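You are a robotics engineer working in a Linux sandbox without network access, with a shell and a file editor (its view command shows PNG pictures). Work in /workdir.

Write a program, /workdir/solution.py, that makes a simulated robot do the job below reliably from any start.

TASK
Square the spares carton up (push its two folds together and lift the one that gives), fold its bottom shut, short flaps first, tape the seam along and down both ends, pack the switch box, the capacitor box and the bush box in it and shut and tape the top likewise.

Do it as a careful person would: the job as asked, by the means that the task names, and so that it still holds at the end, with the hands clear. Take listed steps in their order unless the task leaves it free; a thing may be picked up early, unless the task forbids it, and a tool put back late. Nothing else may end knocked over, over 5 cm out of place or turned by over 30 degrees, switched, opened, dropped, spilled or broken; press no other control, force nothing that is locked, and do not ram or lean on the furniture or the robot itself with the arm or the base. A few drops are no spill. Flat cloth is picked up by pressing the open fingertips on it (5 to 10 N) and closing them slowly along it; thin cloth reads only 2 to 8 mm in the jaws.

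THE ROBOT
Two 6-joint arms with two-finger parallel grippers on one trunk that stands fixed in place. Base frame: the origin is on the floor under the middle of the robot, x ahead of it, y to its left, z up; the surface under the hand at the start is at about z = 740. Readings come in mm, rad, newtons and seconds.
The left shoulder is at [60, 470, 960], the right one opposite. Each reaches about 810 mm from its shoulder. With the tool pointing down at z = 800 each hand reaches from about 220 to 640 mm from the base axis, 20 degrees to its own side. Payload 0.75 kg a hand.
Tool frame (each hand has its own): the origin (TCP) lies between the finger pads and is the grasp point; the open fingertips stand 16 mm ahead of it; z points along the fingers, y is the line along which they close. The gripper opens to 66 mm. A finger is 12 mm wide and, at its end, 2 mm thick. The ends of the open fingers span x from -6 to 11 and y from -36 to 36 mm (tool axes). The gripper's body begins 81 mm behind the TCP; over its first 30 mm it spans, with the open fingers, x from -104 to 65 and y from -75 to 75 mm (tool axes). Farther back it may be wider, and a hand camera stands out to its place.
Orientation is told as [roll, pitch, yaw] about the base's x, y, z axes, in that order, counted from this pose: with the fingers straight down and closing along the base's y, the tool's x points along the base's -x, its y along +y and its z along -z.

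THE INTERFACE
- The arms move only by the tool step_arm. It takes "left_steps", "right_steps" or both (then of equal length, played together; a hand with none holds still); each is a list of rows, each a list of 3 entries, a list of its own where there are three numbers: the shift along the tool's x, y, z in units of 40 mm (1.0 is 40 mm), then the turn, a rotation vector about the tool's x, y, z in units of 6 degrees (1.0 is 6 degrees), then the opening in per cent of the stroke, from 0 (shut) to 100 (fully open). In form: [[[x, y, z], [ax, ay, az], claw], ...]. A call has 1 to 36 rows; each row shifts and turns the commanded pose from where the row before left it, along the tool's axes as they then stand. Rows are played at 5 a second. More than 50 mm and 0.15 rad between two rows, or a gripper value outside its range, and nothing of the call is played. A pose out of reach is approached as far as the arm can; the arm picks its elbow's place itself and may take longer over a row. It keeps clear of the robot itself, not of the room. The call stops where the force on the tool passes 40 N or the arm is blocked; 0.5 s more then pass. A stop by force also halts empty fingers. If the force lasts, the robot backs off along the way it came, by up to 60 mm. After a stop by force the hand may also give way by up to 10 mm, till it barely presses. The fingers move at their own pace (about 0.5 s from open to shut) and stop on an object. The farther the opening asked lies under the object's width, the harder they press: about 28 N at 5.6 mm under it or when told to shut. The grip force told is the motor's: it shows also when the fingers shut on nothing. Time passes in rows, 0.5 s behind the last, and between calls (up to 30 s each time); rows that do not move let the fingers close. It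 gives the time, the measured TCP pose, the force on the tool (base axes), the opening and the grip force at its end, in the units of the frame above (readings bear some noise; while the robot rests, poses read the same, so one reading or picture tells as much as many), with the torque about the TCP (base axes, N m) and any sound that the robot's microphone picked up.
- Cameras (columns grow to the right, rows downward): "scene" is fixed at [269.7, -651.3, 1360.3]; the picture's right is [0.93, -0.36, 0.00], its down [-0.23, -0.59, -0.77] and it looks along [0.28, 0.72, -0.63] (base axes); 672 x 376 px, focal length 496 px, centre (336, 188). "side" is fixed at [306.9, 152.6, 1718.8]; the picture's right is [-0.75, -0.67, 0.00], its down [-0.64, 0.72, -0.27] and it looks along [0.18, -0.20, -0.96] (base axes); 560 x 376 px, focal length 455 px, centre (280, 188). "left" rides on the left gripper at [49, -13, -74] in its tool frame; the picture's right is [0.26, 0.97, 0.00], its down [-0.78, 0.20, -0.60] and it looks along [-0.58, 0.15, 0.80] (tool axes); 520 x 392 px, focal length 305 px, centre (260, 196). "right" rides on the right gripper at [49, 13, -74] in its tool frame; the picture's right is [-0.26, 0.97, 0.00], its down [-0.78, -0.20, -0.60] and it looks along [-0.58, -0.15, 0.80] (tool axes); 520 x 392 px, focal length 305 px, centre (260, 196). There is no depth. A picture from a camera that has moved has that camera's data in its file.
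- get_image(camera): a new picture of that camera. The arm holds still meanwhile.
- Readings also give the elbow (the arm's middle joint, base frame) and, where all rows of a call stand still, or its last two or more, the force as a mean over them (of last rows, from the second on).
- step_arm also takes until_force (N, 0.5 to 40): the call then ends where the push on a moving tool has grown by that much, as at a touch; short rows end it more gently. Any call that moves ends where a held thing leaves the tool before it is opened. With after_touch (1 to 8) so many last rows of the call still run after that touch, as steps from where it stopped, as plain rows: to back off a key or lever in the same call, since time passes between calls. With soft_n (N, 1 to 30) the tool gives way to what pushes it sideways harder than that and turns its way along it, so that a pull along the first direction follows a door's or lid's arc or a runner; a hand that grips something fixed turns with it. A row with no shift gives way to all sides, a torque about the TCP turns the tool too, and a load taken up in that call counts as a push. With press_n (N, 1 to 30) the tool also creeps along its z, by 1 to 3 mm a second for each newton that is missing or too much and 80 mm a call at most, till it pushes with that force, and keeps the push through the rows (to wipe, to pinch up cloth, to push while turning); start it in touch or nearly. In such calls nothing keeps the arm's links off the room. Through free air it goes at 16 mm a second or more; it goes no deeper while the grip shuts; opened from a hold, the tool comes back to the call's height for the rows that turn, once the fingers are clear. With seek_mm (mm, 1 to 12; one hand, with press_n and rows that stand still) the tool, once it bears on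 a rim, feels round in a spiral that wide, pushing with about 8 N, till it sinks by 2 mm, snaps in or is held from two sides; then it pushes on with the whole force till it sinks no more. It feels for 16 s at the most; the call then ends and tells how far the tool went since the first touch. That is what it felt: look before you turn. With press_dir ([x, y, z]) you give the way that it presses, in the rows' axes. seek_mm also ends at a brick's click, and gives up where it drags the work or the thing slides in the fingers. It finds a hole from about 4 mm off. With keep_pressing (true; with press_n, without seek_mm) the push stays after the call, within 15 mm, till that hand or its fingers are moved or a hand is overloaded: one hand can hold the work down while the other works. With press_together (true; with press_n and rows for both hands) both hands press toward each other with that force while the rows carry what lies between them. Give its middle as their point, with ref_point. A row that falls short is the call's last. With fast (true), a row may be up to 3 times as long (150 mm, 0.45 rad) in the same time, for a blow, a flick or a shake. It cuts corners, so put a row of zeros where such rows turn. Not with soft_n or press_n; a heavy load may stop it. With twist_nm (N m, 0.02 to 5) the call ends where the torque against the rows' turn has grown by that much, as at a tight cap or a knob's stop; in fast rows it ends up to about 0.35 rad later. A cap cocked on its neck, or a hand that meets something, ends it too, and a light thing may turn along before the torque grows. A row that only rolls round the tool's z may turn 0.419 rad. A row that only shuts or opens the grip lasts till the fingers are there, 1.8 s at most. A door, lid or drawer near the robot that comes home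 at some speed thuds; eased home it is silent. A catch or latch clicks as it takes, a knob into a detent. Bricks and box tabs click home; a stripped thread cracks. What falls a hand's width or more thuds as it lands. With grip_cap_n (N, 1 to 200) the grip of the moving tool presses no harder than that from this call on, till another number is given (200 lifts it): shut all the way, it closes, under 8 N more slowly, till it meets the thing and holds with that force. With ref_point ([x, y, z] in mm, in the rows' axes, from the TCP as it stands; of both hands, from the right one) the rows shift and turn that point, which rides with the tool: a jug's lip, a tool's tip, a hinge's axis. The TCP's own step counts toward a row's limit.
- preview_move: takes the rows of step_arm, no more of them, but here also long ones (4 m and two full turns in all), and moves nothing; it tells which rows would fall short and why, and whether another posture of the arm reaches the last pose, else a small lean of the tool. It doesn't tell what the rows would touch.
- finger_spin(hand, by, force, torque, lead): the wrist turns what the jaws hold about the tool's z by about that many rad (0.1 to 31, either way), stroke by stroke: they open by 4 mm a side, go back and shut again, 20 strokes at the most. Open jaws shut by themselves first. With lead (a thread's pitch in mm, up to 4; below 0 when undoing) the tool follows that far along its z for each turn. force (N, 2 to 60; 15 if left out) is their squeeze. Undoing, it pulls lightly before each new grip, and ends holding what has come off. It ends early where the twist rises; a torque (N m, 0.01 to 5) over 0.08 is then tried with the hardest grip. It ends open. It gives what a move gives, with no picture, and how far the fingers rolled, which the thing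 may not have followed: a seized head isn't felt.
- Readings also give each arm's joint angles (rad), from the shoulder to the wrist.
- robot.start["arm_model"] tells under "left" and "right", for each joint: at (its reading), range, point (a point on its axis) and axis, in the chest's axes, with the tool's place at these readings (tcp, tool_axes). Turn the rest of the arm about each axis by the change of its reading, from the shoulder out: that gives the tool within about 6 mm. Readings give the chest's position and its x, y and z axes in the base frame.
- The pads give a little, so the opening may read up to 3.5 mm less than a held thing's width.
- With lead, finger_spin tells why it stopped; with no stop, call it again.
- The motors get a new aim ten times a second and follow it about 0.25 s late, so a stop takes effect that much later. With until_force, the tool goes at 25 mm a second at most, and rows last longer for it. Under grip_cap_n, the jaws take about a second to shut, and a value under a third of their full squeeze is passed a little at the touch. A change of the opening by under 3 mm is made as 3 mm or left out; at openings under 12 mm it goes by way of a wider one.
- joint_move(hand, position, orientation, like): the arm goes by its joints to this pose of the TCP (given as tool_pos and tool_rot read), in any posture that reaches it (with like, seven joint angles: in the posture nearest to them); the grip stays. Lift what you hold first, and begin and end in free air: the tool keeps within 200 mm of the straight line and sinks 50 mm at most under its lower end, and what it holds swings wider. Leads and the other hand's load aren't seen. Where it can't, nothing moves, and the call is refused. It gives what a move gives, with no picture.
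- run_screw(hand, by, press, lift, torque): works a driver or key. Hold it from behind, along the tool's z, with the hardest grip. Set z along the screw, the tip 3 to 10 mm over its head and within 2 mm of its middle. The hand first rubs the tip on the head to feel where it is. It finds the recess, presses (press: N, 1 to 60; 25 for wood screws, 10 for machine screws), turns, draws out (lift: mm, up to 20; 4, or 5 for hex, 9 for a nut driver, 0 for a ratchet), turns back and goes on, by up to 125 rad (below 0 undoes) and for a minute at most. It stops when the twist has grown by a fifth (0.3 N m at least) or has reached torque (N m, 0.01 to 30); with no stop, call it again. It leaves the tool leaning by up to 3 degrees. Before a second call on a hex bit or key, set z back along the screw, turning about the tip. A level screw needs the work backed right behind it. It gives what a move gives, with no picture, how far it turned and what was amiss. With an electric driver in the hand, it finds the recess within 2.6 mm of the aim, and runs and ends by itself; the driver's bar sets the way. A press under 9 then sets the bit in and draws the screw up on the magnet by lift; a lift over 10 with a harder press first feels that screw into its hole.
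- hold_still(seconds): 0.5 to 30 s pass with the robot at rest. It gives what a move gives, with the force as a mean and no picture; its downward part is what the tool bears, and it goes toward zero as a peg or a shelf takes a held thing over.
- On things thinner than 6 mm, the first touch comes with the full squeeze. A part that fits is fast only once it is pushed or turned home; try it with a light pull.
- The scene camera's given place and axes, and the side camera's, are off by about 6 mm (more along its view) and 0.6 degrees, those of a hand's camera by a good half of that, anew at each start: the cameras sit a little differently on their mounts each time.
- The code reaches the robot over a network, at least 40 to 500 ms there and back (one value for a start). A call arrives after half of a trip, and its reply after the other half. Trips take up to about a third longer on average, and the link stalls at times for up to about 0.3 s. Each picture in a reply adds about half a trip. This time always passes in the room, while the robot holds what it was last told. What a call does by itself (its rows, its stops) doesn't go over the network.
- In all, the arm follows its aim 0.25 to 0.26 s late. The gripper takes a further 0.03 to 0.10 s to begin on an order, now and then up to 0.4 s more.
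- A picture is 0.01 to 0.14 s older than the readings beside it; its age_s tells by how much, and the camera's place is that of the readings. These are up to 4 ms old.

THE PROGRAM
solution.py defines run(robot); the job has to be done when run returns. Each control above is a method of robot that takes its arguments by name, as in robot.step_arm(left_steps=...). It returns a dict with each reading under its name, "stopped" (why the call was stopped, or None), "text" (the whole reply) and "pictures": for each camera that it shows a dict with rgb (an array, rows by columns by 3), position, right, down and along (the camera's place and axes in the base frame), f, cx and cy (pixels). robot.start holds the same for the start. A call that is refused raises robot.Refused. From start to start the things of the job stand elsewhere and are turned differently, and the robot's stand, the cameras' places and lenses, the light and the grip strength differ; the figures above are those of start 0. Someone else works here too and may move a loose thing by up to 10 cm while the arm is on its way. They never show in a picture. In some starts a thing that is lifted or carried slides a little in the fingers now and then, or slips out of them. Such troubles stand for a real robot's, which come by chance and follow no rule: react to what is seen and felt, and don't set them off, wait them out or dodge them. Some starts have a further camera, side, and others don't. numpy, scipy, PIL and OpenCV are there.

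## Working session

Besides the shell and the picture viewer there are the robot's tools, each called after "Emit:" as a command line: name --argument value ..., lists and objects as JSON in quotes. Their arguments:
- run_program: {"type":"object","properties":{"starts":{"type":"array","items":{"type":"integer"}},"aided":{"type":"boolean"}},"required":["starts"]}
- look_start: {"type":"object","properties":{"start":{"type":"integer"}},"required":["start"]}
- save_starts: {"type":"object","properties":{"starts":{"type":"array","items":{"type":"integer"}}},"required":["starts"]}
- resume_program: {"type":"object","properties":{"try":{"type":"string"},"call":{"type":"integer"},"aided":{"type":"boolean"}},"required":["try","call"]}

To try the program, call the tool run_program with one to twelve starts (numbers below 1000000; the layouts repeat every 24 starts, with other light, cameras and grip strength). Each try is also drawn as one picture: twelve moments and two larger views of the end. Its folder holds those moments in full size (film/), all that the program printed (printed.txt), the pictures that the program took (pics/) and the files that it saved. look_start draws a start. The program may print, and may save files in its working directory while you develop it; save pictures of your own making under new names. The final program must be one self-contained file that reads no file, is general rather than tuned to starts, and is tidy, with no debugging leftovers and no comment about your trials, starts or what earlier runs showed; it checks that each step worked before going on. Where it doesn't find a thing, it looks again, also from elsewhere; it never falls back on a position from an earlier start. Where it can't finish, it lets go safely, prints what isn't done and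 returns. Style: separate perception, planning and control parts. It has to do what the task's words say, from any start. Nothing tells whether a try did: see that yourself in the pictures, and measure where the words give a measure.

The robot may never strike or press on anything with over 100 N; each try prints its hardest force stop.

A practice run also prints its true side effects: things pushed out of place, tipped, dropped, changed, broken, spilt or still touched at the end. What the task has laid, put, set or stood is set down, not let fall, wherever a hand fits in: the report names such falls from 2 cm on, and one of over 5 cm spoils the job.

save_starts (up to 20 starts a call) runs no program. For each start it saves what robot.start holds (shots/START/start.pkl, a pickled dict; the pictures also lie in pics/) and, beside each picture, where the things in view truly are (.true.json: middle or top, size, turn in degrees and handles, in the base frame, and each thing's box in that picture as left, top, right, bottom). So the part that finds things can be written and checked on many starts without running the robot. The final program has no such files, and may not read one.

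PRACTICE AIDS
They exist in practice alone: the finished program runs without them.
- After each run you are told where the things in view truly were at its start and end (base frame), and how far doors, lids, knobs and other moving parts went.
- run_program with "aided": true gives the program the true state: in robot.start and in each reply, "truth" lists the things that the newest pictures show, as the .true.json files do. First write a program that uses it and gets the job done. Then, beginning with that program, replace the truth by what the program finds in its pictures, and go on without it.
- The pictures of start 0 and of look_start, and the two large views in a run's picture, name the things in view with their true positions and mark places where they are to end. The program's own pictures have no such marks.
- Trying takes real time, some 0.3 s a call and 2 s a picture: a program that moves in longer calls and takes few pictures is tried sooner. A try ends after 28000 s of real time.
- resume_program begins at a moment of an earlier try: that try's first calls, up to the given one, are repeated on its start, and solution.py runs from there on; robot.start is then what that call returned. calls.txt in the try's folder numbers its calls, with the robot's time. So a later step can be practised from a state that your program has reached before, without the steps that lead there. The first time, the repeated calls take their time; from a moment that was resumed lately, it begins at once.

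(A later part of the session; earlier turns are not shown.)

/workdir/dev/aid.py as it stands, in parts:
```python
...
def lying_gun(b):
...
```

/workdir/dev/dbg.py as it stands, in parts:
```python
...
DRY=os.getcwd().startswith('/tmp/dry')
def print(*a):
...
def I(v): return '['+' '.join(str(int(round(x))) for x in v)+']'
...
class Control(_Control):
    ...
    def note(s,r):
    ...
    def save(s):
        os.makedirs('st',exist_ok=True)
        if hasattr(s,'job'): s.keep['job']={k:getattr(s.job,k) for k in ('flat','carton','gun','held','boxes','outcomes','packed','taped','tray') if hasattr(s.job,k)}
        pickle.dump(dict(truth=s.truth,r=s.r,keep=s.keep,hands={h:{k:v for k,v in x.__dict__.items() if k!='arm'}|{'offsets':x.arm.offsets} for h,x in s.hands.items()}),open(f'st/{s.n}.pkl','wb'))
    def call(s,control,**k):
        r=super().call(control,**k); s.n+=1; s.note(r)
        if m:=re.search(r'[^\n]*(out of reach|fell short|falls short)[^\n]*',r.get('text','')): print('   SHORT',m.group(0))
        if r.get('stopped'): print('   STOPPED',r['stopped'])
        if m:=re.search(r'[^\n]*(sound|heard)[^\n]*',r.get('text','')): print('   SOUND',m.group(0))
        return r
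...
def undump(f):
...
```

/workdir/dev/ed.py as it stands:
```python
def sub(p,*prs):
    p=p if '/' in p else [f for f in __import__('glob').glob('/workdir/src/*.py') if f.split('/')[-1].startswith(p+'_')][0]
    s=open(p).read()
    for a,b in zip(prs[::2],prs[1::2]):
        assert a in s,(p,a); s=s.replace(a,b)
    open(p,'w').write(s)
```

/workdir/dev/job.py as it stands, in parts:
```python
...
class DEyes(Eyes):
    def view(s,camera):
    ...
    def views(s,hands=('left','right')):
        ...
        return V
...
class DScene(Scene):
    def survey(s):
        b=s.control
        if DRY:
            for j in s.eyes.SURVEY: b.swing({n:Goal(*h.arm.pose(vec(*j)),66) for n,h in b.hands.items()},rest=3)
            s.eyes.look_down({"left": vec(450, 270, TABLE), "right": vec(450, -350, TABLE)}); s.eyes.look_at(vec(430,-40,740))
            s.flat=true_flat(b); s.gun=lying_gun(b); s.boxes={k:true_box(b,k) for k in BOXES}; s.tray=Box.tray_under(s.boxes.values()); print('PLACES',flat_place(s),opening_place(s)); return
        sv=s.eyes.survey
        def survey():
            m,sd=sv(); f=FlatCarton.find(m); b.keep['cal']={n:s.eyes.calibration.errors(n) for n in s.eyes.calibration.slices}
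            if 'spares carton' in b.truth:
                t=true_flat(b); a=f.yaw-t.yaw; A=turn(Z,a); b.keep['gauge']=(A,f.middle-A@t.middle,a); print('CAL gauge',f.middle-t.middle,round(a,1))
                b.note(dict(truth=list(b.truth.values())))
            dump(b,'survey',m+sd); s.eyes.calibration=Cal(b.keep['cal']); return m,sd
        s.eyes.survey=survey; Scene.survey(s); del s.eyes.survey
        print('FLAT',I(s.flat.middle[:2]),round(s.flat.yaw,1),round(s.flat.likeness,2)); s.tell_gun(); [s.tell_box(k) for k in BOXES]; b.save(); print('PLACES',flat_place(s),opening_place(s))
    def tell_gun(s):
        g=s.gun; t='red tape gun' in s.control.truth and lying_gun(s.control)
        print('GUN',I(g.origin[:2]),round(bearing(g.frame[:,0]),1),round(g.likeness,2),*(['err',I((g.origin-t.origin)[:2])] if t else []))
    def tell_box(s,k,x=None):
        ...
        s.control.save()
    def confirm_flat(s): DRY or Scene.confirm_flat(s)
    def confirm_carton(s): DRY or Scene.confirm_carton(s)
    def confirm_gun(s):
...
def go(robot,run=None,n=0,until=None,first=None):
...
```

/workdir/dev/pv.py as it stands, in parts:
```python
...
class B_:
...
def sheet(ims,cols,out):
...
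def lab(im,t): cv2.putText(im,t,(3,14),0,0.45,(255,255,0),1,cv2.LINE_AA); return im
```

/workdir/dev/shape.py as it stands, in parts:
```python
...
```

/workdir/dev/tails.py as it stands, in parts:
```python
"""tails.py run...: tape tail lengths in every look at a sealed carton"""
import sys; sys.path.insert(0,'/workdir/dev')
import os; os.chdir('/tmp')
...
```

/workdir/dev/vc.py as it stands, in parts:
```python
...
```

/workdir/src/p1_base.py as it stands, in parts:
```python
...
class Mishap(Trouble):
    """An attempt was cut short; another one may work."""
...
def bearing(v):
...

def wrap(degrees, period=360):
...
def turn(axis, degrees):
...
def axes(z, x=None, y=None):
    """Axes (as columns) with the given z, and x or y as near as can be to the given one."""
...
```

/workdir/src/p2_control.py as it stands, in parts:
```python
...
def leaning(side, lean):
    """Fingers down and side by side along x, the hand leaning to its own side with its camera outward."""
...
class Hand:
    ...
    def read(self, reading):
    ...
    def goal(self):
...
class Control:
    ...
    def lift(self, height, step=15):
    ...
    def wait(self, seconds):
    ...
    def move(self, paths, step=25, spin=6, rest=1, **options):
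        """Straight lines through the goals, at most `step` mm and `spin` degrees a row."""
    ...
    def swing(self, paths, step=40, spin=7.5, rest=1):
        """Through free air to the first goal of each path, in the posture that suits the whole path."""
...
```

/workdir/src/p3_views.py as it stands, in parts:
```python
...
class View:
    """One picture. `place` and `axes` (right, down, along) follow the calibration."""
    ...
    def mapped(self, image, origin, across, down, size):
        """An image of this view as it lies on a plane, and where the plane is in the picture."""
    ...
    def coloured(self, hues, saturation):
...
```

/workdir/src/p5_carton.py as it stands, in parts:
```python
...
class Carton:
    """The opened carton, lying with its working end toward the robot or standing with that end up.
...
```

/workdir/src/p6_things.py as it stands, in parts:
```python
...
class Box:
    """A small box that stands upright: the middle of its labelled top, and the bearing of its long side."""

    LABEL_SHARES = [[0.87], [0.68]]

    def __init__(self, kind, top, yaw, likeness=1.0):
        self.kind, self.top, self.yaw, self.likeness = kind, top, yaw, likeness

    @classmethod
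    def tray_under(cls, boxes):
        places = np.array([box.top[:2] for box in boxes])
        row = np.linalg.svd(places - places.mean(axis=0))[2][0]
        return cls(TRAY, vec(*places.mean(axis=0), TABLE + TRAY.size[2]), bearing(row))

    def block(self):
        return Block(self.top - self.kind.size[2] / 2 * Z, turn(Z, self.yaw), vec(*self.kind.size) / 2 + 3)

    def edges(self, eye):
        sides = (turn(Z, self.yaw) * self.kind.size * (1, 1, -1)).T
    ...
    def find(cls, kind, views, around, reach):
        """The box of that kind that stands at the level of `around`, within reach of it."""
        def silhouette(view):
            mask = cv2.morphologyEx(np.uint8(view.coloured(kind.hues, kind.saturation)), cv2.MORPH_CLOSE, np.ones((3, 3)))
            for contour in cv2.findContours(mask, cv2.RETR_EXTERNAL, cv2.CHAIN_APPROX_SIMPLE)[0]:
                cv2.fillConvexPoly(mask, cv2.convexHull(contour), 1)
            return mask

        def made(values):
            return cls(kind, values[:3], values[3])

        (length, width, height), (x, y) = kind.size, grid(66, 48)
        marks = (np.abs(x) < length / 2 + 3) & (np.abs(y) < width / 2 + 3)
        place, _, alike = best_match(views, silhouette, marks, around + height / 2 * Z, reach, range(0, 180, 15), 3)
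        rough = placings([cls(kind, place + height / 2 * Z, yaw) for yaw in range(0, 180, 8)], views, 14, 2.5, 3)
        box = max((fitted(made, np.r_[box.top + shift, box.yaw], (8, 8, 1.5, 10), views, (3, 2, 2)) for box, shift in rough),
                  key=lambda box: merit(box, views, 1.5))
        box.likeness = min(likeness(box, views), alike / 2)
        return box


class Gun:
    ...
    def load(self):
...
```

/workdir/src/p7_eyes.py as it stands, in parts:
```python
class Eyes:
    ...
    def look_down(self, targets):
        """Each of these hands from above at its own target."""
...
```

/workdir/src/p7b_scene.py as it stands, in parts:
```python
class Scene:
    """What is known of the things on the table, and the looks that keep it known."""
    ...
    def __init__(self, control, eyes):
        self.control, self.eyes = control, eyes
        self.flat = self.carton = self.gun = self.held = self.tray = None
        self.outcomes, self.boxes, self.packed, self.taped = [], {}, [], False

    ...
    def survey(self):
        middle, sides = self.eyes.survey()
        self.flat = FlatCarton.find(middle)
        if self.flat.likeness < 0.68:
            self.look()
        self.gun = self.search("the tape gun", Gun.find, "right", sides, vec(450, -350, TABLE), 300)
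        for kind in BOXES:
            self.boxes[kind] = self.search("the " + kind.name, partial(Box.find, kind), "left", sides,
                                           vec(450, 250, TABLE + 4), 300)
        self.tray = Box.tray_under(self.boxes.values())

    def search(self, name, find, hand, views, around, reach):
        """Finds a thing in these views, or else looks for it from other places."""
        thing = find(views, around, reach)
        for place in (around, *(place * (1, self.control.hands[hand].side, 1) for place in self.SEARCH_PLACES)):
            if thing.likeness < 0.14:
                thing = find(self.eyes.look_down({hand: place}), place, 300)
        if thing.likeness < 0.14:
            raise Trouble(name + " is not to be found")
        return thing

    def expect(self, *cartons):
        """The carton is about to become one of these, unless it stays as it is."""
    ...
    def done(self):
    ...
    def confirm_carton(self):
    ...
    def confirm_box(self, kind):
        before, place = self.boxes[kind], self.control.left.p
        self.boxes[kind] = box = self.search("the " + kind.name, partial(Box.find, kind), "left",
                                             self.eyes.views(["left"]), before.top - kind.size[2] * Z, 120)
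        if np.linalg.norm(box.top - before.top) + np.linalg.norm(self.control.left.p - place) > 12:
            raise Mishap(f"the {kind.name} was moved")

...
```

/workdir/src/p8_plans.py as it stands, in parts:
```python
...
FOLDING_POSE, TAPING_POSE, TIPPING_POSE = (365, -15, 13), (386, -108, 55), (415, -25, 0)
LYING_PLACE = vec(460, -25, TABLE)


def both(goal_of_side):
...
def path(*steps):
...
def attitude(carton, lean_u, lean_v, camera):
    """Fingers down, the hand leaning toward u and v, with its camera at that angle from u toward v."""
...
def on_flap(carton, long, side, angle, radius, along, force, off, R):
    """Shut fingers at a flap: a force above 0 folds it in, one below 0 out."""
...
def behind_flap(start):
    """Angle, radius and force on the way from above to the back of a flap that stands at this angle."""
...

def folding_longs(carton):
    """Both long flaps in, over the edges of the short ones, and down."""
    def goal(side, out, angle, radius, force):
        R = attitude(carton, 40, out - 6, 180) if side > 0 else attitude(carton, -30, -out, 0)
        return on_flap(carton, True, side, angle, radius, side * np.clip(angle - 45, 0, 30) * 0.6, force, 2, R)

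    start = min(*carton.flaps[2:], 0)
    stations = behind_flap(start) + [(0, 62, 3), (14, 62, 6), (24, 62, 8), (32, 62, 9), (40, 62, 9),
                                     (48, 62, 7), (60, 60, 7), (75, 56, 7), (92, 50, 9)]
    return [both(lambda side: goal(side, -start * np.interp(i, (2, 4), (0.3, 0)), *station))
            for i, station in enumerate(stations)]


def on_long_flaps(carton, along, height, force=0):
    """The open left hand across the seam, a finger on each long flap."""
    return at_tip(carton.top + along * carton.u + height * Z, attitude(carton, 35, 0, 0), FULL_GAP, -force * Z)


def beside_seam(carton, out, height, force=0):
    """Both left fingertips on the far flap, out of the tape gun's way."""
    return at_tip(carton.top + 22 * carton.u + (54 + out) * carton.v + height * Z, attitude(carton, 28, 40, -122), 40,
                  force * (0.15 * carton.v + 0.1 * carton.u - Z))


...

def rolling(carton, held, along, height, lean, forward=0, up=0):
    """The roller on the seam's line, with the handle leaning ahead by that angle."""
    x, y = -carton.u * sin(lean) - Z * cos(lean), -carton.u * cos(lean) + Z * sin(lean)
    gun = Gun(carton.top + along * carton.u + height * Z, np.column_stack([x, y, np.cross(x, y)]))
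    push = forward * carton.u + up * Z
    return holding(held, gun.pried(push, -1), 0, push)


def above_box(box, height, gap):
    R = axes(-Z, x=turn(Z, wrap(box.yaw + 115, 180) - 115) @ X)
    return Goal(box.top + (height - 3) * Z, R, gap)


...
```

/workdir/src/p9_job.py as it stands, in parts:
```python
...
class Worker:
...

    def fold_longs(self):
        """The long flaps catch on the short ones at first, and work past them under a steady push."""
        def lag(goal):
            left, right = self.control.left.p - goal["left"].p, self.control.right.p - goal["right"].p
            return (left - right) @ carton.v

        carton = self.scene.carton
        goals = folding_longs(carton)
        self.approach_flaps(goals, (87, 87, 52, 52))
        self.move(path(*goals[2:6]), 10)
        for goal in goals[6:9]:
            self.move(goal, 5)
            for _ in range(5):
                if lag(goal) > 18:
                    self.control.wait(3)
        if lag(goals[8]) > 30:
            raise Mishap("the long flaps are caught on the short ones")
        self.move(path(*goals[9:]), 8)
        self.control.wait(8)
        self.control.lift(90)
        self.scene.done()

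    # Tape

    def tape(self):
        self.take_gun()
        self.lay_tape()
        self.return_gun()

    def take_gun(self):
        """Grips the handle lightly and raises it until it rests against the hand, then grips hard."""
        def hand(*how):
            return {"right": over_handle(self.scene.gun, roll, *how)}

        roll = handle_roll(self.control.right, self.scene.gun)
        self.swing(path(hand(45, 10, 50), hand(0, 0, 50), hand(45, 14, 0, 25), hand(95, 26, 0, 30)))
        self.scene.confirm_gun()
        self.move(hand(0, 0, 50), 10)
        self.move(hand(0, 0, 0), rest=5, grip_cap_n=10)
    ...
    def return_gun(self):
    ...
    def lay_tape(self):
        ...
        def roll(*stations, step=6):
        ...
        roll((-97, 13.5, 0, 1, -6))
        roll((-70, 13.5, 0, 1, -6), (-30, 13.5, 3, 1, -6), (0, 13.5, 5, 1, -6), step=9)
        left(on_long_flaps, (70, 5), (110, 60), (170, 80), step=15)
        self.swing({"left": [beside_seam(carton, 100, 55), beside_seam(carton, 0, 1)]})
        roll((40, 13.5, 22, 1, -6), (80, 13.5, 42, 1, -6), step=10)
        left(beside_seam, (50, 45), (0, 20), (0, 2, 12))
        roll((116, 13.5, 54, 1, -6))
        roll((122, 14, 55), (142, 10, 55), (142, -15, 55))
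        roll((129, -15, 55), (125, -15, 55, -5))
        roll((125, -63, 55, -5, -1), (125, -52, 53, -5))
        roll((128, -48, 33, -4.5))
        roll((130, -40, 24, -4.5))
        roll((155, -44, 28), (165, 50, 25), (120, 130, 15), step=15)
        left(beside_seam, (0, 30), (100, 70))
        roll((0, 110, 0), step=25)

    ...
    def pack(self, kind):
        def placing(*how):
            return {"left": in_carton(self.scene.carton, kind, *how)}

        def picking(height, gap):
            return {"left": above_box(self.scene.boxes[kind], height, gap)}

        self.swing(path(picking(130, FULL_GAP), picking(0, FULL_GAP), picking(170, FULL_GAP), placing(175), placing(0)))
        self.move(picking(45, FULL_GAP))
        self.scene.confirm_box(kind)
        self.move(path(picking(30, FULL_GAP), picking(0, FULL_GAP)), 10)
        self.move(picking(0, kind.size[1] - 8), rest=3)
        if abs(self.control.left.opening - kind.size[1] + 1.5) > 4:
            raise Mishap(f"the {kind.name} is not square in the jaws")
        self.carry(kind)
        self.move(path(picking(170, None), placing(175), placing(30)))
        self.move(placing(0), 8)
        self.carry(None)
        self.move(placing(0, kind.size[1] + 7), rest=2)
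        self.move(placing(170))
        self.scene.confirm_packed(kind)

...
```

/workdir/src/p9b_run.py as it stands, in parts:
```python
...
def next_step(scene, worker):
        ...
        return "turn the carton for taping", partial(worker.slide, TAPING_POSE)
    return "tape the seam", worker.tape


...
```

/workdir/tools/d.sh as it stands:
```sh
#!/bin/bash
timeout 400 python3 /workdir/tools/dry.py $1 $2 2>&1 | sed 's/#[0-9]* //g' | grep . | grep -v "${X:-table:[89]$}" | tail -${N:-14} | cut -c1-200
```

```bash
cd /workdir; cat > /tmp/e.py <<'E'
import sys; sys.path.insert(0,'/workdir/dev')
from ed import sub
import re
s=open('/workdir/src/p8_plans.py').read()
a=s.index('def folding_longs'); b=s.index('def on_long_flaps')
s=s[:a]+'''def at_long_flap(carton, side, angle, radius, force, out=0):
    """The left hand at the far flap or the right one at the near flap, leaning out by that angle."""
    R = attitude(carton, 40, out - 6, 180) if side > 0 else attitude(carton, -30, -out, 0)
    return on_flap(carton, True, side, angle, radius, side * np.clip(angle - 45, 0, 30) * 0.6, force, 2, R)


def behind_longs(carton):
    start = min(*carton.flaps[2:], 0)
    return [both(lambda side: at_long_flap(carton, side, *station, -start * share))
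            for station, share in zip(behind_flap(start), (0.3, 0.3, 0.3, 0.15))]


'''+s[b:]
open('/workdir/src/p8_plans.py','w').write(s)
s=open('/workdir/src/p9_job.py').read()
a=s.index('    def fold_longs'); b=s.index('    # Tape')
s=s[:a]+'''    def fold_longs(self):
        """Both long flaps in and down. If one is in already, its hand goes first and holds the carton."""
        def hands(*stations, sides=(1, -1)):
            return {name: [at_long_flap(carton, side, *station) for station in stations]
                    for name, side in SIDES if side in sides}

        carton = self.scene.carton
        goals, closing = behind_longs(carton), ((45, 53, 3), (60, 53, 5), (75, 53, 7), (92, 50, 9))
        self.swing(path(*goals, *[both(lambda side: at_long_flap(carton, side, angle, 56, 0)) for angle in (20, 50, 92)]))
        self.scene.confirm_carton()
        self.scene.expect(*[carton.but(flaps=(87, 87, *longs)) for longs in ((52, 52), (52, 0), (0, 52))])
        self.move(path(*goals[1:]), 10)
        if max(carton.flaps[2:]) > 35:
            for side in (1, -1) if carton.flaps[2] > carton.flaps[3] else (-1, 1):
                self.move(hands((0, 58, 1), (25, 56, 2), *closing, sides=[side]), 8)
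        else:
            self.move(hands((0, 58, 3), (14, 58, 6)), 10)
            self.pass_short_flaps(hands)
            self.move(hands(*closing), 8)
        self.control.wait(8)
        self.control.lift(90)
        self.scene.done()

    def pass_short_flaps(self, hands):
        """The long flaps catch on the edges of the short ones, and creep past them under a steady push."""
        def reached():
            left, right = self.control.left.tip - carton.top, self.control.right.tip - carton.top
            return bearing((left[2] + right[2], 2 * Carton.HALF_SHORT + 4 - (left - right) @ carton.v))

        carton, force = self.scene.carton, 8
        for _ in range(20):
            if (angle := reached()) > 30:
                return
            self.move(hands((angle + 6, 57, force)), 5, rest=7)
            force = min(force + (reached() < angle + 1.5), 14)
        raise Mishap("the long flaps are caught on the short ones")

'''+s[b:]
open('/workdir/src/p9_job.py','w').write(s)
sub('p9','''        roll((129, -15, 55), (125, -15, 55, -5))
        roll((125, -63, 55, -5, -1), (125, -52, 53, -5))
''','''        left(beside_seam, (0, 2, 13, 5))
        for force in (7, 9, 11):
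            self.control.heard = ""
            roll((129, -13, 55), (125, -13, 55, -force))
            roll((125, -61, 55, -force, -1), (125, -50, 53, -force))
            if "rip" in self.control.heard:
                break
''','''        def picking(height, gap):
            return {"left": above_box(self.scene.boxes[kind], height, gap)}

        self.swing(path(picking(130, FULL_GAP), picking(0, FULL_GAP), picking(170, FULL_GAP), placing(175), placing(0)))
        self.move(picking(45, FULL_GAP))
''','''        def picking(*how):
            return {"left": above_box(self.scene.boxes[kind], *how)}

        self.swing(path(picking(130, FULL_GAP), picking(0, FULL_GAP), picking(170, FULL_GAP), placing(175), placing(0))
                   | {"right": RIGHT_ASIDE})
        self.move(picking(50, FULL_GAP, 28))
''')
sub('p8','''def beside_seam(carton, out, height, force=0):
    """Both left fingertips on the far flap, out of the tape gun's way."""
''','''def beside_seam(carton, out, height, force=0, forward=1):
    """Both left fingertips on the far flap, out of the tape gun's way."""
''','force * (0.15 * carton.v + 0.1 * carton.u - Z))','force * (0.15 * carton.v - Z) + forward * carton.u)',
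'''def above_box(box, height, gap):
    R = axes(-Z, x=turn(Z, wrap(box.yaw + 115, 180) - 115) @ X)
    return Goal(box.top + (height - 3) * Z, R, gap)''','''def above_box(box, height, gap, aside=0):
    """The left jaws across a box; a little aside, the hand's camera sees all of it."""
    R = axes(-Z, x=turn(Z, wrap(box.yaw + 115, 180) - 115) @ X)
    return Goal(box.top + (height - 3) * Z + aside * R[:, 0], R, gap)''',
'''LYING_PLACE = vec(460, -25, TABLE)
''','''LYING_PLACE = vec(460, -25, TABLE)
RIGHT_ASIDE = Goal(vec(340, -330, 1000), leaning(-1, 10), FULL_GAP)
''')
sub('p7b','''self.eyes.views(["left"]), before.top - kind.size[2] * Z, 120)''','''[self.eyes.view("left")], before.top - kind.size[2] * Z, 120)''')
sub('p6','views, 14, 2.5, 3)','views, 24, 2.5, 3)')
E
python3 /tmp/e.py; X='table:[89]$\|flap[23]$\|gun.table' N=70 timeout 500 tools/d.sh 6 0 | cut -c1-200
```

```text
STEP draw the flat carton near from call 17 t38
STEP open the carton from call 28 t52
Q 32 l.cam|box:10
Q 33 l.cam|box:9
Q 34 l.cam|box:8
Q 35 l.cam|box:8
Q 36 l.cam|box:10
STEP square the carton from call 43 t85
STEP stand the carton up from call 56 t119
STEP fold the short flaps from call 69 t145
STEP fold the long flaps from call 80 t175
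STEP turn the carton for taping from call 91 t207
STEP tape the seam from call 101 t226
Q 109 l.finger|flap2:-1 l.finger|flap3:-1
Q 113 r.gun|wall1:-1 r.gun|flap1:1
Q 114 r.gun|flap1:-1 r.gun|wall1:-1
Q 116 r.gun|flap1:-1 r.gun|wall1:-1 r.gun|flap2:1
Q 117 r.gun|wall1:-1 r.gun|flap2:-1 r.gun|flap1:-0
Q 119 r.gun|wall1:-1 r.gun|flap1:-1 r.gun|flap2:1
Q 120 r.gun|flap2:-1 r.gun|flap1:-1 r.gun|wall1:-1
  cut short: the tape does not take
STEP turn the carton to face the robot from call 133 t303
STEP lay the carton over from call 143 t321
STEP stand the carton up from call 155 t346
STEP spread the long flaps from call 168 t372
STEP spread the short flaps from call 178 t396
STEP pack the switch box from call 188 t420
Q 194 l.cam|flap3:8 l.d405|flap2:9
Q 195 l.cam|flap3:8 l.d405|flap2:9
STEP pack the capacitor box from call 201 t449
Q 204 l.cam|flap0:9
Q 207 l.cam|flap3:2 l.d405|flap2:4 l.cam|wall3:7
Q 208 l.cam|flap3:2 l.d405|flap2:4 l.cam|wall3:7
STEP pack the bush box from call 214 t478
Q 220 l.d405|flap2:-1 l.cam|flap3:2 l.cam|wall3:6
Q 221 l.d405|flap2:-1 l.cam|flap3:2 l.cam|wall3:6
STEP fold the short flaps from call 227 t508
STEP fold the long flaps from call 238 t539
STEP turn the carton for taping from call 249 t573
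STEP tape the seam from call 259 t592
Q 267 l.finger|flap2:-1 l.finger|flap3:-1
Q 270 r.gun|wall1:-1 r.gun|flap1:1
Q 271 r.gun|wall1:-1 r.gun|flap1:1
Q 273 r.gun|wall1:-1 r.gun|flap1:-0 r.gun|flap2:2
Q 274 r.gun|flap1:-1 r.gun|flap2:-1 r.gun|wall1:-1
Q 276 r.gun|wall1:-0 r.gun|flap2:-0 r.gun|flap1:0
Q 277 r.gun|flap1:-1 r.gun|flap2:-0 r.gun|wall1:0
  cut short: the tape does not take
took 668
```

```bash
cd /workdir; cat > /tmp/e.py <<'E'
import sys; sys.path.insert(0,'/workdir/dev')
from ed import sub
sub('p8','''def above_box(box, height, gap, aside=0):
    """The left jaws across a box; a little aside, the hand's camera sees all of it."""''','''def above_box(box, height, gap, aside=-12):
    """The left jaws across a box, off its middle so that the camera keeps clear of the carton's flap."""''')
sub('p9','''        self.move(picking(50, FULL_GAP, 28))
''','''        self.move(picking(68, FULL_GAP, 25))
''','''        self.move(path(picking(30, FULL_GAP), picking(0, FULL_GAP)), 10)''','''        self.move(path(picking(55, FULL_GAP), picking(0, FULL_GAP)), 11)''')
sub('/workdir/dev/dbg.py',"s.n+=1; s.note(r)","s.n+=1; s.note(r); s.heard+='rip'*DRY")
E
python3 /tmp/e.py; X='table:[89]$\|flap[23]$\|gun.table\|r.gun.wall\|r.gun.flap' N=70 timeout 500 tools/d.sh 6 0 | cut -c1-200 | tail -32
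```

```text
Q 33 l.cam|box:9
Q 34 l.cam|box:8
Q 35 l.cam|box:8
Q 36 l.cam|box:10
STEP square the carton from call 43 t85
STEP stand the carton up from call 56 t119
STEP fold the short flaps from call 69 t145
STEP fold the long flaps from call 80 t175
STEP turn the carton for taping from call 91 t207
STEP tape the seam from call 101 t226
Q 109 l.finger|flap2:-1 l.finger|flap3:-1
STEP turn the carton to face the robot from call 142 t337
STEP lay the carton over from call 152 t355
STEP stand the carton up from call 164 t380
STEP spread the long flaps from call 177 t406
STEP spread the short flaps from call 187 t430
STEP pack the switch box from call 197 t454
Q 203 l.cam|flap3:8 l.d405|flap2:9
Q 204 l.cam|flap3:8 l.d405|flap2:9
STEP pack the capacitor box from call 210 t484
Q 216 l.cam|flap3:2 l.d405|flap2:4 l.cam|wall3:7
Q 217 l.cam|flap3:2 l.d405|flap2:4 l.cam|wall3:7
STEP pack the bush box from call 223 t513
Q 229 l.d405|flap2:-1 l.cam|flap3:2 l.cam|wall3:6
Q 230 l.d405|flap2:-1 l.cam|flap3:2 l.cam|wall3:6
STEP fold the short flaps from call 236 t543
STEP fold the long flaps from call 247 t574
STEP turn the carton for taping from call 258 t608
STEP tape the seam from call 268 t627
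Q 276 l.finger|flap2:-1 l.finger|flap3:-1
Q 288 l.rail|r.gun:25
took 735
```

```bash
cd /workdir; ls shots | tr '\n' ' '; ls runs | tr '\n' ' ' | cut -c1-2500; cat dev/pv.py
```

```text
0 1 10 11 12 13 14 15 16 17 18 19 2 20 21 22 23 3 4 5 6 7 8 9 003_start22 004_start22 005_start22 006_start22 007_start22 008_start22 009_start22 010_start22 011_start22 012_start22 013_start22 014_start22 015_start22 016_start22 017_start22 018_start22 019_start22 020_start22 021_start22 022_start22 023_start22 024_start22 025_start22 026_start22 027_start22 028_start22 029_start22 030_start22 031_start22 032_start22 033_start22 034_start22 035_start22 036_start22 037_start22 038_start22 039_start22 040_start22 041_start22 042_start22 043_start22 044_start22 045_start22 046_start22 047_start22 048_start22 049_start22 050_start22 051_start22 052_start22 053_start22 054_start22 055_start22 056_start22 057_start22 058_start22 059_start22 060_start0 060_start14 060_start3 060_start5 061_start1 061_start11 061_start19 061_start5 061_start6 061_start7 062_start5 063_start5 064_start5 065_start0 065_start14 065_start6 065_start9 066_start0 066_start14 066_start6 066_start9 067_start0 067_start14 067_start6 067_start9 068_start9 069_start9 070_start9 071_start1 071_start11 071_start19 071_start6 071_start7 071_start9 072_start1 072_start11 072_start19 072_start6 072_start7 072_start9 073_start1 073_start11 073_start19 073_start6 073_start7 073_start9 074_start1 074_start11 074_start19 074_start6 074_start7 074_start9 
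"""perception viewer helpers"""
import sys; sys.path.insert(0,'/workdir/dev')
from aid import *
import builtins; print=builtins.print
class B_:
    def __init__(s,d): s.truth=d['alltruth']; s.fresh=set(d['truth'])
    def pic(s,*a): pass
def tcarton(d):
    g=d['keep']['job']['carton']
    try: return true_carton(B_(d),g)
    except Exception as e: return None
def U(run,n):
    return undump(glob.glob(f'/workdir/runs/{run}/obs/{int(n):03d}_*')[0])
def draw(v,segs,scale=2,col=(0,255,255),im=None):
    if im is None: im=cv2.resize(v.rgb,None,fx=scale,fy=scale,interpolation=cv2.INTER_CUBIC)
    for a,b in segs:
        P=(v.project(np.linspace(a,b,2))+0.5)*scale-0.5
        cv2.line(im,*[tuple(np.round(np.clip(p,-9000,9000)*16).astype(int).tolist()) for p in P],col,1,cv2.LINE_AA,4)
    return im
def csegs(c):
    S=[]
    for _,o,a,b in c.panels(): S+=[(o,o+a),(o+a,o+a+b),(o+a+b,o+b),(o+b,o)]
    return S
def crop(im,v,pts,scale,size):
    c=v.project(pts).mean(0)*scale; M=np.array([[1,0,size[0]/2-c[0]],[0,1,size[1]/2-c[1]]]).round()
    return cv2.warpAffine(im,M,size)
def sheet(ims,cols,out):
    h=max(i.shape[0] for i in ims); w=max(i.shape[1] for i in ims); rows=-(-len(ims)//cols); M=np.zeros((h*rows,w*cols,3),np.uint8)
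    for k,i in enumerate(ims): M[k//cols*h:k//cols*h+i.shape[0],k%cols*w:k%cols*w+i.shape[1]]=i
    cv2.imwrite(out,M[...,::-1])
def lab(im,t): cv2.putText(im,t,(3,14),0,0.45,(255,255,0),1,cv2.LINE_AA); return im
```

```bash
cd /workdir; cat > /tmp/g.py <<'E'
import sys; sys.path.insert(0,'/workdir/dev')
from pv import *
import json
ims=[]
for s in range(24):
    d=pickle.load(open(f'/workdir/shots/{s}/start.pkl','rb')); P=d['pictures']
    cam='side' if 'side' in P else 'scene'
    v=View(cam,P[cam]); v.__dict__['robot']=np.zeros(v.rgb.shape[:2],bool)
    im,_=v.mapped(v.rgb,vec(760,-200,745),-Y*1.4,-X*1.4,(240,270)); ims.append(lab(im,f'{s} {cam}'))
sheet(ims,8,'/workdir/view/a.png')
E
cd /tmp; python3 g.py
```

```text
(no output)
```

View /workdir/view/a.png

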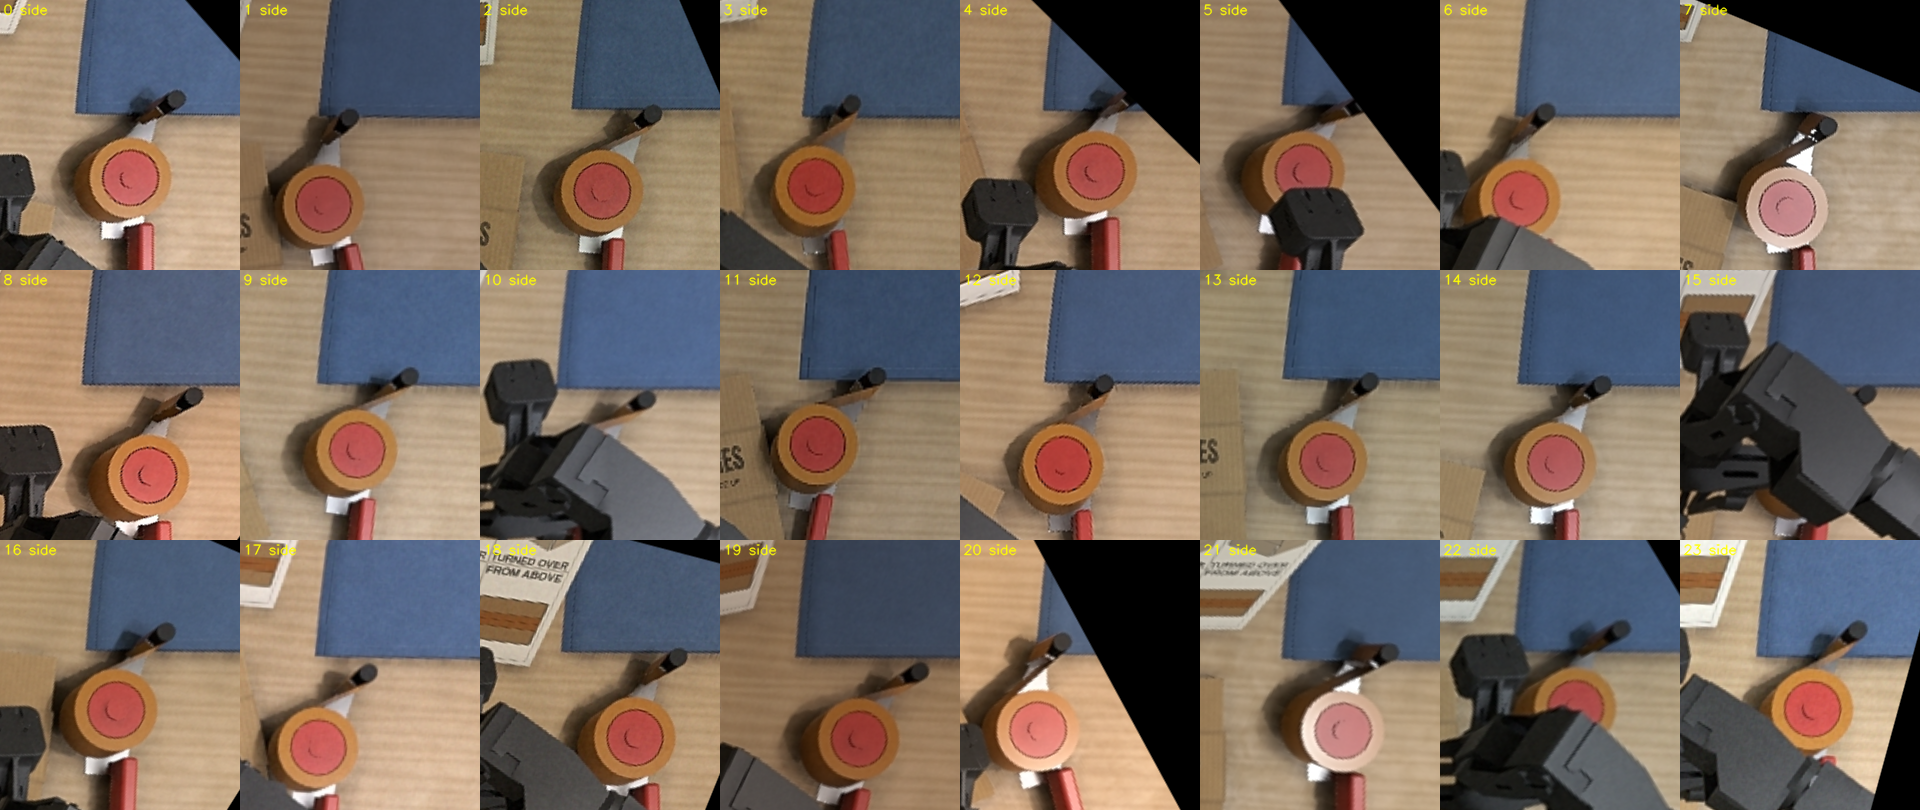

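```bash
cd /workdir; sed -n 1,60p dev/clear.py | cut -c1-260; ls runs/067_start0/pics | tail -30 | tr '\n' ' '; ls runs/067_start0/film
```

```text
"""clearance checks for dry runs"""
import numpy as np
from scipy.spatial import cKDTree
from scipy.spatial.transform import Rotation
from shape import block,boxdist
def parts(h,gap):
    cy=-13 if h=='left' else 13; F=[]
    for z in np.linspace(-5,-81,12):
        k=(16-z)/97
        for x in (-6-16*k,0,6+16*k):
            for y in (gap/2+2+26*k,gap/2,-gap/2,-(gap/2+2+26*k)): F.append((x,y,z))
    return dict(rail=block(-20,20,-75,75,-111,-81),motor=np.vstack([block(-20,20,-50,50,-140,-111),block(-28,28,-30,30,-230,-140)]),
        d405=np.vstack([block(-110,-60,-22,22,-138,-85),block(-62,-20,-20,20,-150,-112)]),cam=block(35,65,cy-12,cy+12,-95,-70),finger=np.array(F),
        tip=np.array([(x,s*(gap/2+1),16) for x in (-6,6) for s in (1,-1)]))
a=np.linspace(0,2*np.pi,40)
GUN=np.vstack([np.c_[-105+54*np.cos(a),60+54*np.sin(a),0*a+z] for z in (-24,0,24)]+[block(-174,-70,0,60,-29,-27),block(-70,-30,0,26,-29,-27),block(-294,-174,22,45,-17,17)])
def panels(c,C,fl):
    """list of (name,origin,axes,lo,hi); C columns: to left wall, to back wall, to top"""
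    out=[]
    for w,n,hw,d in (('left',C[:,0],75,108.5),('right',-C[:,0],75,108.5),('back',C[:,1],110,73.5),('front',-C[:,1],110,73.5)):
        t=np.cross(C[:,2],n); out.append((w+' wall',c+d*n,np.column_stack([t,C[:,2],n]),(-hw,-48,-1.5),(hw,48,1.5)))
        for e,s in (('top',1),('bottom',-1)):
            ang=np.radians(fl.get(f'{w} {e} flap',0)); up=s*C[:,2]; y=up*np.cos(ang)-n*np.sin(ang); sh=hw<100
            out.append((f'{w} {e} flap',c+d*n+up*(44 if sh else 48),np.column_stack([t,y,np.cross(t,y)]),(-hw+4,0,-1.5),(hw-4,71 if sh else 75,1.5)))
    return out
def check(state,world):
    """state: {hand:(p,R,gap,elbow,wrist)}; returns {pair:distance}"""
    S={}; out={}
    for h,(p,R,gap,el,wr) in state.items():
        for k,P in parts(h,gap).items(): S[h[0]+'.'+k]=p+P@R.T
        d=el-wr; n=np.cross(d,[0,0,1.]); n/=np.linalg.norm(n); m=np.cross(n,d/np.linalg.norm(d))
        S[h[0]+'.fore']=np.array([wr+d*k+33*(n*np.cos(x)+m*np.sin(x)) for k in np.linspace(0,1,16) for x in np.linspace(0,6.28,9)])
    if world.get('held') is not None:
        S['r.gun']=world['held'].moved(*state['right'][:2]).at(GUN)
    elif world.get('gun') is not None: o,G=world['gun']; S['w.gun']=o+GUN@G.T
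    T={k:cKDTree(P) for k,P in S.items()}
    for k in S:
        for j in S:
            if k[0]<j[0] and np.linalg.norm(S[k].mean(0)-S[j].mean(0))<420 and not (j=='w.gun' and k in('r.tip','r.finger')): out[k+'|'+j]=T[k].query(S[j],distance_upper_bound=40)[0].min()
        if k[0]=='w' or k.endswith('tip'): continue
        P=S[k]; out[k+'|table']=boxdist(P,(245,-900,700),(1000,900,740)); out[k+'|platform']=boxdist(P,(-400,-900,700),(160,900,835))
        out[k+'|leaflet']=boxdist(P,(615,-250,700),(900,160,800)); out[k+'|tray']=boxdist(P,(330,182,700),(600,370,752))
        for B in world.get('boxes',[]):
            if 'finger' not in k: out[k+'|box']=min(out.get(k+'|box',99),boxdist((P-B.centre)@B.axes,5-B.half,B.half-5))
        for name,o,A,lo,hi in world.get('carton',[]):
            if np.linalg.norm(P.mean(0)-o)<330: out[k+'|'+name]=boxdist((P-o)@A,lo,hi)
    return out
433_left.json 433_left.png 434_right.json 434_right.png 436_scene.json 436_scene.png 437_side.json 437_side.png 438_left.json 438_left.png 439_right.json 439_right.png 446_side.json 446_side.png 447_scene.json 447_scene.png 448_side.json 448_side.png 449_left.json 449_left.png 450_right.json 450_right.png 452_side.json 452_side.png 454_side.json 454_side.png 456_side.json 456_side.png 458_side.json 458_side.png 00_0s.png
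01_55s.png
02_113s.png
03_163s.png
04_246s.png
05_370s.png
06_416s.png
07_484s.png
08_529s.png
09_593s.png
10_658s.png
11_699s.png
```

```bash
cd /workdir; cat > /tmp/e.py <<'E'
import sys; sys.path.insert(0,'/workdir/dev')
from ed import sub
sub('p6','''    @classmethod
    def find(cls, views, around, reach):
        """The gun that lies''','''    def depth_in_cloth(self, views):
        """How far the lying gun's roller stands inside the outline of any cloth on the table; below 0 it is outside."""
        corner = vec(*self.origin[:2] - 80, TABLE + 2)
        cloth = sum(view.mapped(np.float32(view.coloured((70, 320), 0.25)), corner, X, Y, (160, 160))[0] for view in views)
        spots = cv2.findNonZero(cv2.morphologyEx(np.uint8(cloth > 0.5), cv2.MORPH_OPEN, np.ones((9, 9))))
        return -80 if spots is None else cv2.pointPolygonTest(cv2.convexHull(spots), (80, 80), True)

    @classmethod
    def find(cls, views, around, reach):
        """The gun that lies''')
sub('p8','''def rolling(''','''def behind_roller(gun, back, height, force=0):
    """One right fingertip on the cloth beside the lying gun, the other swung round it to draw the roller back."""
    R = turn(Z, np.degrees(np.arcsin((back - 14) / 68))) @ axes(vec(tan(7), tan(9), -1), x=-X)
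    pin = vec(*gun.origin[:2] + (22, -68), TABLE + 1 + height)
    return Goal(pin - R @ vec(0, -34, 16), R, FULL_GAP, -force * Z)


def rolling(''')
sub('p9','''    def tape(self):
''','''    def free_gun(self):
        """Cloth that lies over the gun's head would come along with it, so it is held down and the gun drawn out."""
        def hand(*how):
            return {"right": behind_roller(self.scene.gun, *how)}

        back = min(self.scene.snag + 22, 36) + 5
        self.swing(path(hand(-6, 85), hand(0, 0), hand(back, 0)))
        self.scene.confirm_gun()
        self.move(hand(-6, 35), 12)
        self.move(path(hand(0, 10), hand(0, 0, 2), hand(0, 0, 10)), 5, rest=2)
        self.move(path(hand(back / 2, 0, 10), hand(back, 0, 10)), 4, 2, rest=3)
        self.move(path(hand(back - 10, 0, 4), hand(back - 10, 15), hand(back - 15, 85)), 10)
        self.scene.find_gun(self.eyes.look_down({"right": self.scene.gun.at(Gun.ROLL / 2) * (1, 1, 0) + TABLE * Z}))

    def tape(self):
'''.replace('self.eyes','self.scene.eyes'))
sub('p7b','''        self.gun = self.search("the tape gun", Gun.find, "right", sides, vec(450, -350, TABLE), 300)
''','''        self.find_gun(sides)
''','''    def search(self''','''    def find_gun(self, views):
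        self.gun = self.search("the tape gun", Gun.find, "right", views, vec(450, -350, TABLE), 300)
        self.snag = self.gun.depth_in_cloth(views)

    def search(self''','self.held = self.tray = None','self.held = self.tray = self.snag = None')
sub('p9b','''    return "tape the seam", worker.tape''','''    if scene.snag > -7:
        return "free the tape gun from the cloth", worker.free_gun
    return "tape the seam", worker.tape''')
sub('/workdir/dev/dbg.py',"'taped','tray')","'taped','tray','snag')")
sub('/workdir/dev/job.py',"s.gun=lying_gun(b);","s.gun=lying_gun(b); s.snag=-20;","round(g.likeness,2),*(['err',I((g.origin-t.origin)","round(g.likeness,2),'snag',s.snag and round(s.snag),*(['err',I((g.origin-t.origin)","    def confirm_flat(s): DRY","""    def find_gun(s,V):
        if DRY: s.snag=-20; return
        Scene.find_gun(s,V); s.tell_gun()
    def confirm_flat(s): DRY""")
E
python3 /tmp/e.py; cat > solution.py <<'E'
import sys; sys.path.insert(0,'/workdir/dev')
from job import *
def first(b,S,W):
    if DRY: S.snag=8
    if S.snag>-12: W.free_gun()
    W.take_gun(); b.move({'right':Goal(b.right.goal.p+vec(-30,50,50),b.right.goal.R)}); S.eyes.views(['right']); W.return_gun()
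    S.find_gun(S.eyes.look_down({'right':vec(520,-380,740)}))
    raise Enough
def run(robot):
    go(robot,first=first)
E
X='table:[89]$' N=70 timeout 500 tools/d.sh 0 0 | cut -c1-200 | tail -32; cat > /tmp/g.py <<'E'
import sys; sys.path.insert(0,'/workdir/dev')
from vc import *
import builtins
for f in sorted(glob.glob('/workdir/runs/074_start*/obs/*survey.pkl')):
    d=undump(f); V=d['views'][4:]; g=lying_gun(B_(d)); builtins.print(f[18:25],I(g.origin),round(g.depth_in_cloth(V)),[round(g.depth_in_cloth([v])) for v in V])
E
cd /tmp; python3 g.py
```

```text
FAILED Traceback (most recent call last):
  File "/workdir/dev/job.py", line 89, in go
  File "/workdir/dev/job.py", line 22, in survey
  File "/workdir/dev/aid.py", line 23, in lying_gun
KeyError: 'red tape gun'
took 39
start1/ [586 -331 769] -16 [-16, -21, -80, -20]
start11 [586 -401 769] -17 [-50, -17, -80, -33]
start19 [549 -455 769] -44 [-62, -48, -80, -50]
start6/ [588 -322 769] -23 [-24, -24, -25, -30]
start7/ [581 -386 769] -12 [-14, -13, -14, -12]
start9/ [597 -422 769] -7 [-80, -8, -89, -8]
```

```bash
cd /workdir; X='table:[89]$' N=70 timeout 500 tools/d.sh 6 0 | cut -c1-200 | tail -32; tail -22 /tmp/dry*/log.txt | cut -c1-120
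```

```text
Q 30 r.gun|table:-6
FAILED Traceback (most recent call last):
  File "/workdir/dev/job.py", line 90, in go
  File "/workdir/solution.py", line 6, in first
  File "/workdir/src/p9_job.py", line 277, in take_gun
    raise Mishap("the handle is not square in the jaws")
dbg.Mishap: the handle is not square in the jaws
took 70
#21 51s |r [585 -369 745] e[-10 -4 -17] F[0 0 -1] || [472 -9 717] y1 w[100 2 1] a2 B[0 0 0 -] T[0 0 0 -]
#22 54s |r [605 -362 855] e[2 2 8] F[0 0 -1] || [472 -9 717] y1 w[100 2 1] a2 B[0 0 0 -] T[0 0 0 -]
#23 58s |r [551 -406 967] e[1 -1 7] F[0 0 -1] || [472 -9 717] y1 w[100 2 1] a2 B[0 0 0 -] T[0 0 0 -]
#27 62s |r [395 -337 803] e[0 -1 -3] F[0 0 -1] || [472 -9 717] y1 w[100 2 1] a2 B[0 0 0 -] T[0 0 0 -]
GUN [585 -326] 13.0 1.0 snag -20 err [0 0]
#28 64s |r [396 -337 758] e[1 -1 -3] F[0 0 -1] || [472 -9 717] y1 w[100 2 1] a2 B[0 0 0 -] T[0 0 0 -]
#29 66s |r [396 -337 758] e[1 -1 -3] F[0 0 -1] || [472 -9 717] y1 w[100 2 1] a2 B[0 0 0 -] T[0 0 0 -]
Q 30 r.gun|table:-6
#30 69s |r [369 -341 808] e[-2 1 2] F[0 0 -1] || [472 -9 717] y1 w[100 2 1] a2 B[0 0 0 -] T[0 0 0 -]
#31 70s |r [369 -341 808] e[-2 1 2] F[0 0 -1] || [472 -9 717] y1 w[100 2 1] a2 B[0 0 0 -] T[0 0 0 -]
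FAILED Traceback (most recent call last):
  File "/workdir/dev/job.py", line 90, in go
    if first: first(b,S,W)
              ~~~~~^^^^^^^
  File "/workdir/solution.py", line 6, in first
    W.take_gun(); b.move({'right':Goal(b.right.goal.p+vec(-30,50,50),b.right.goal.R)}); S.eyes.views(['right']); W.retur
    ~~~~~~~~~~^^
  File "/workdir/src/p9_job.py", line 277, in take_gun
    raise Mishap("the handle is not square in the jaws")
dbg.Mishap: the handle is not square in the jaws

CPU 5 MB 99
```

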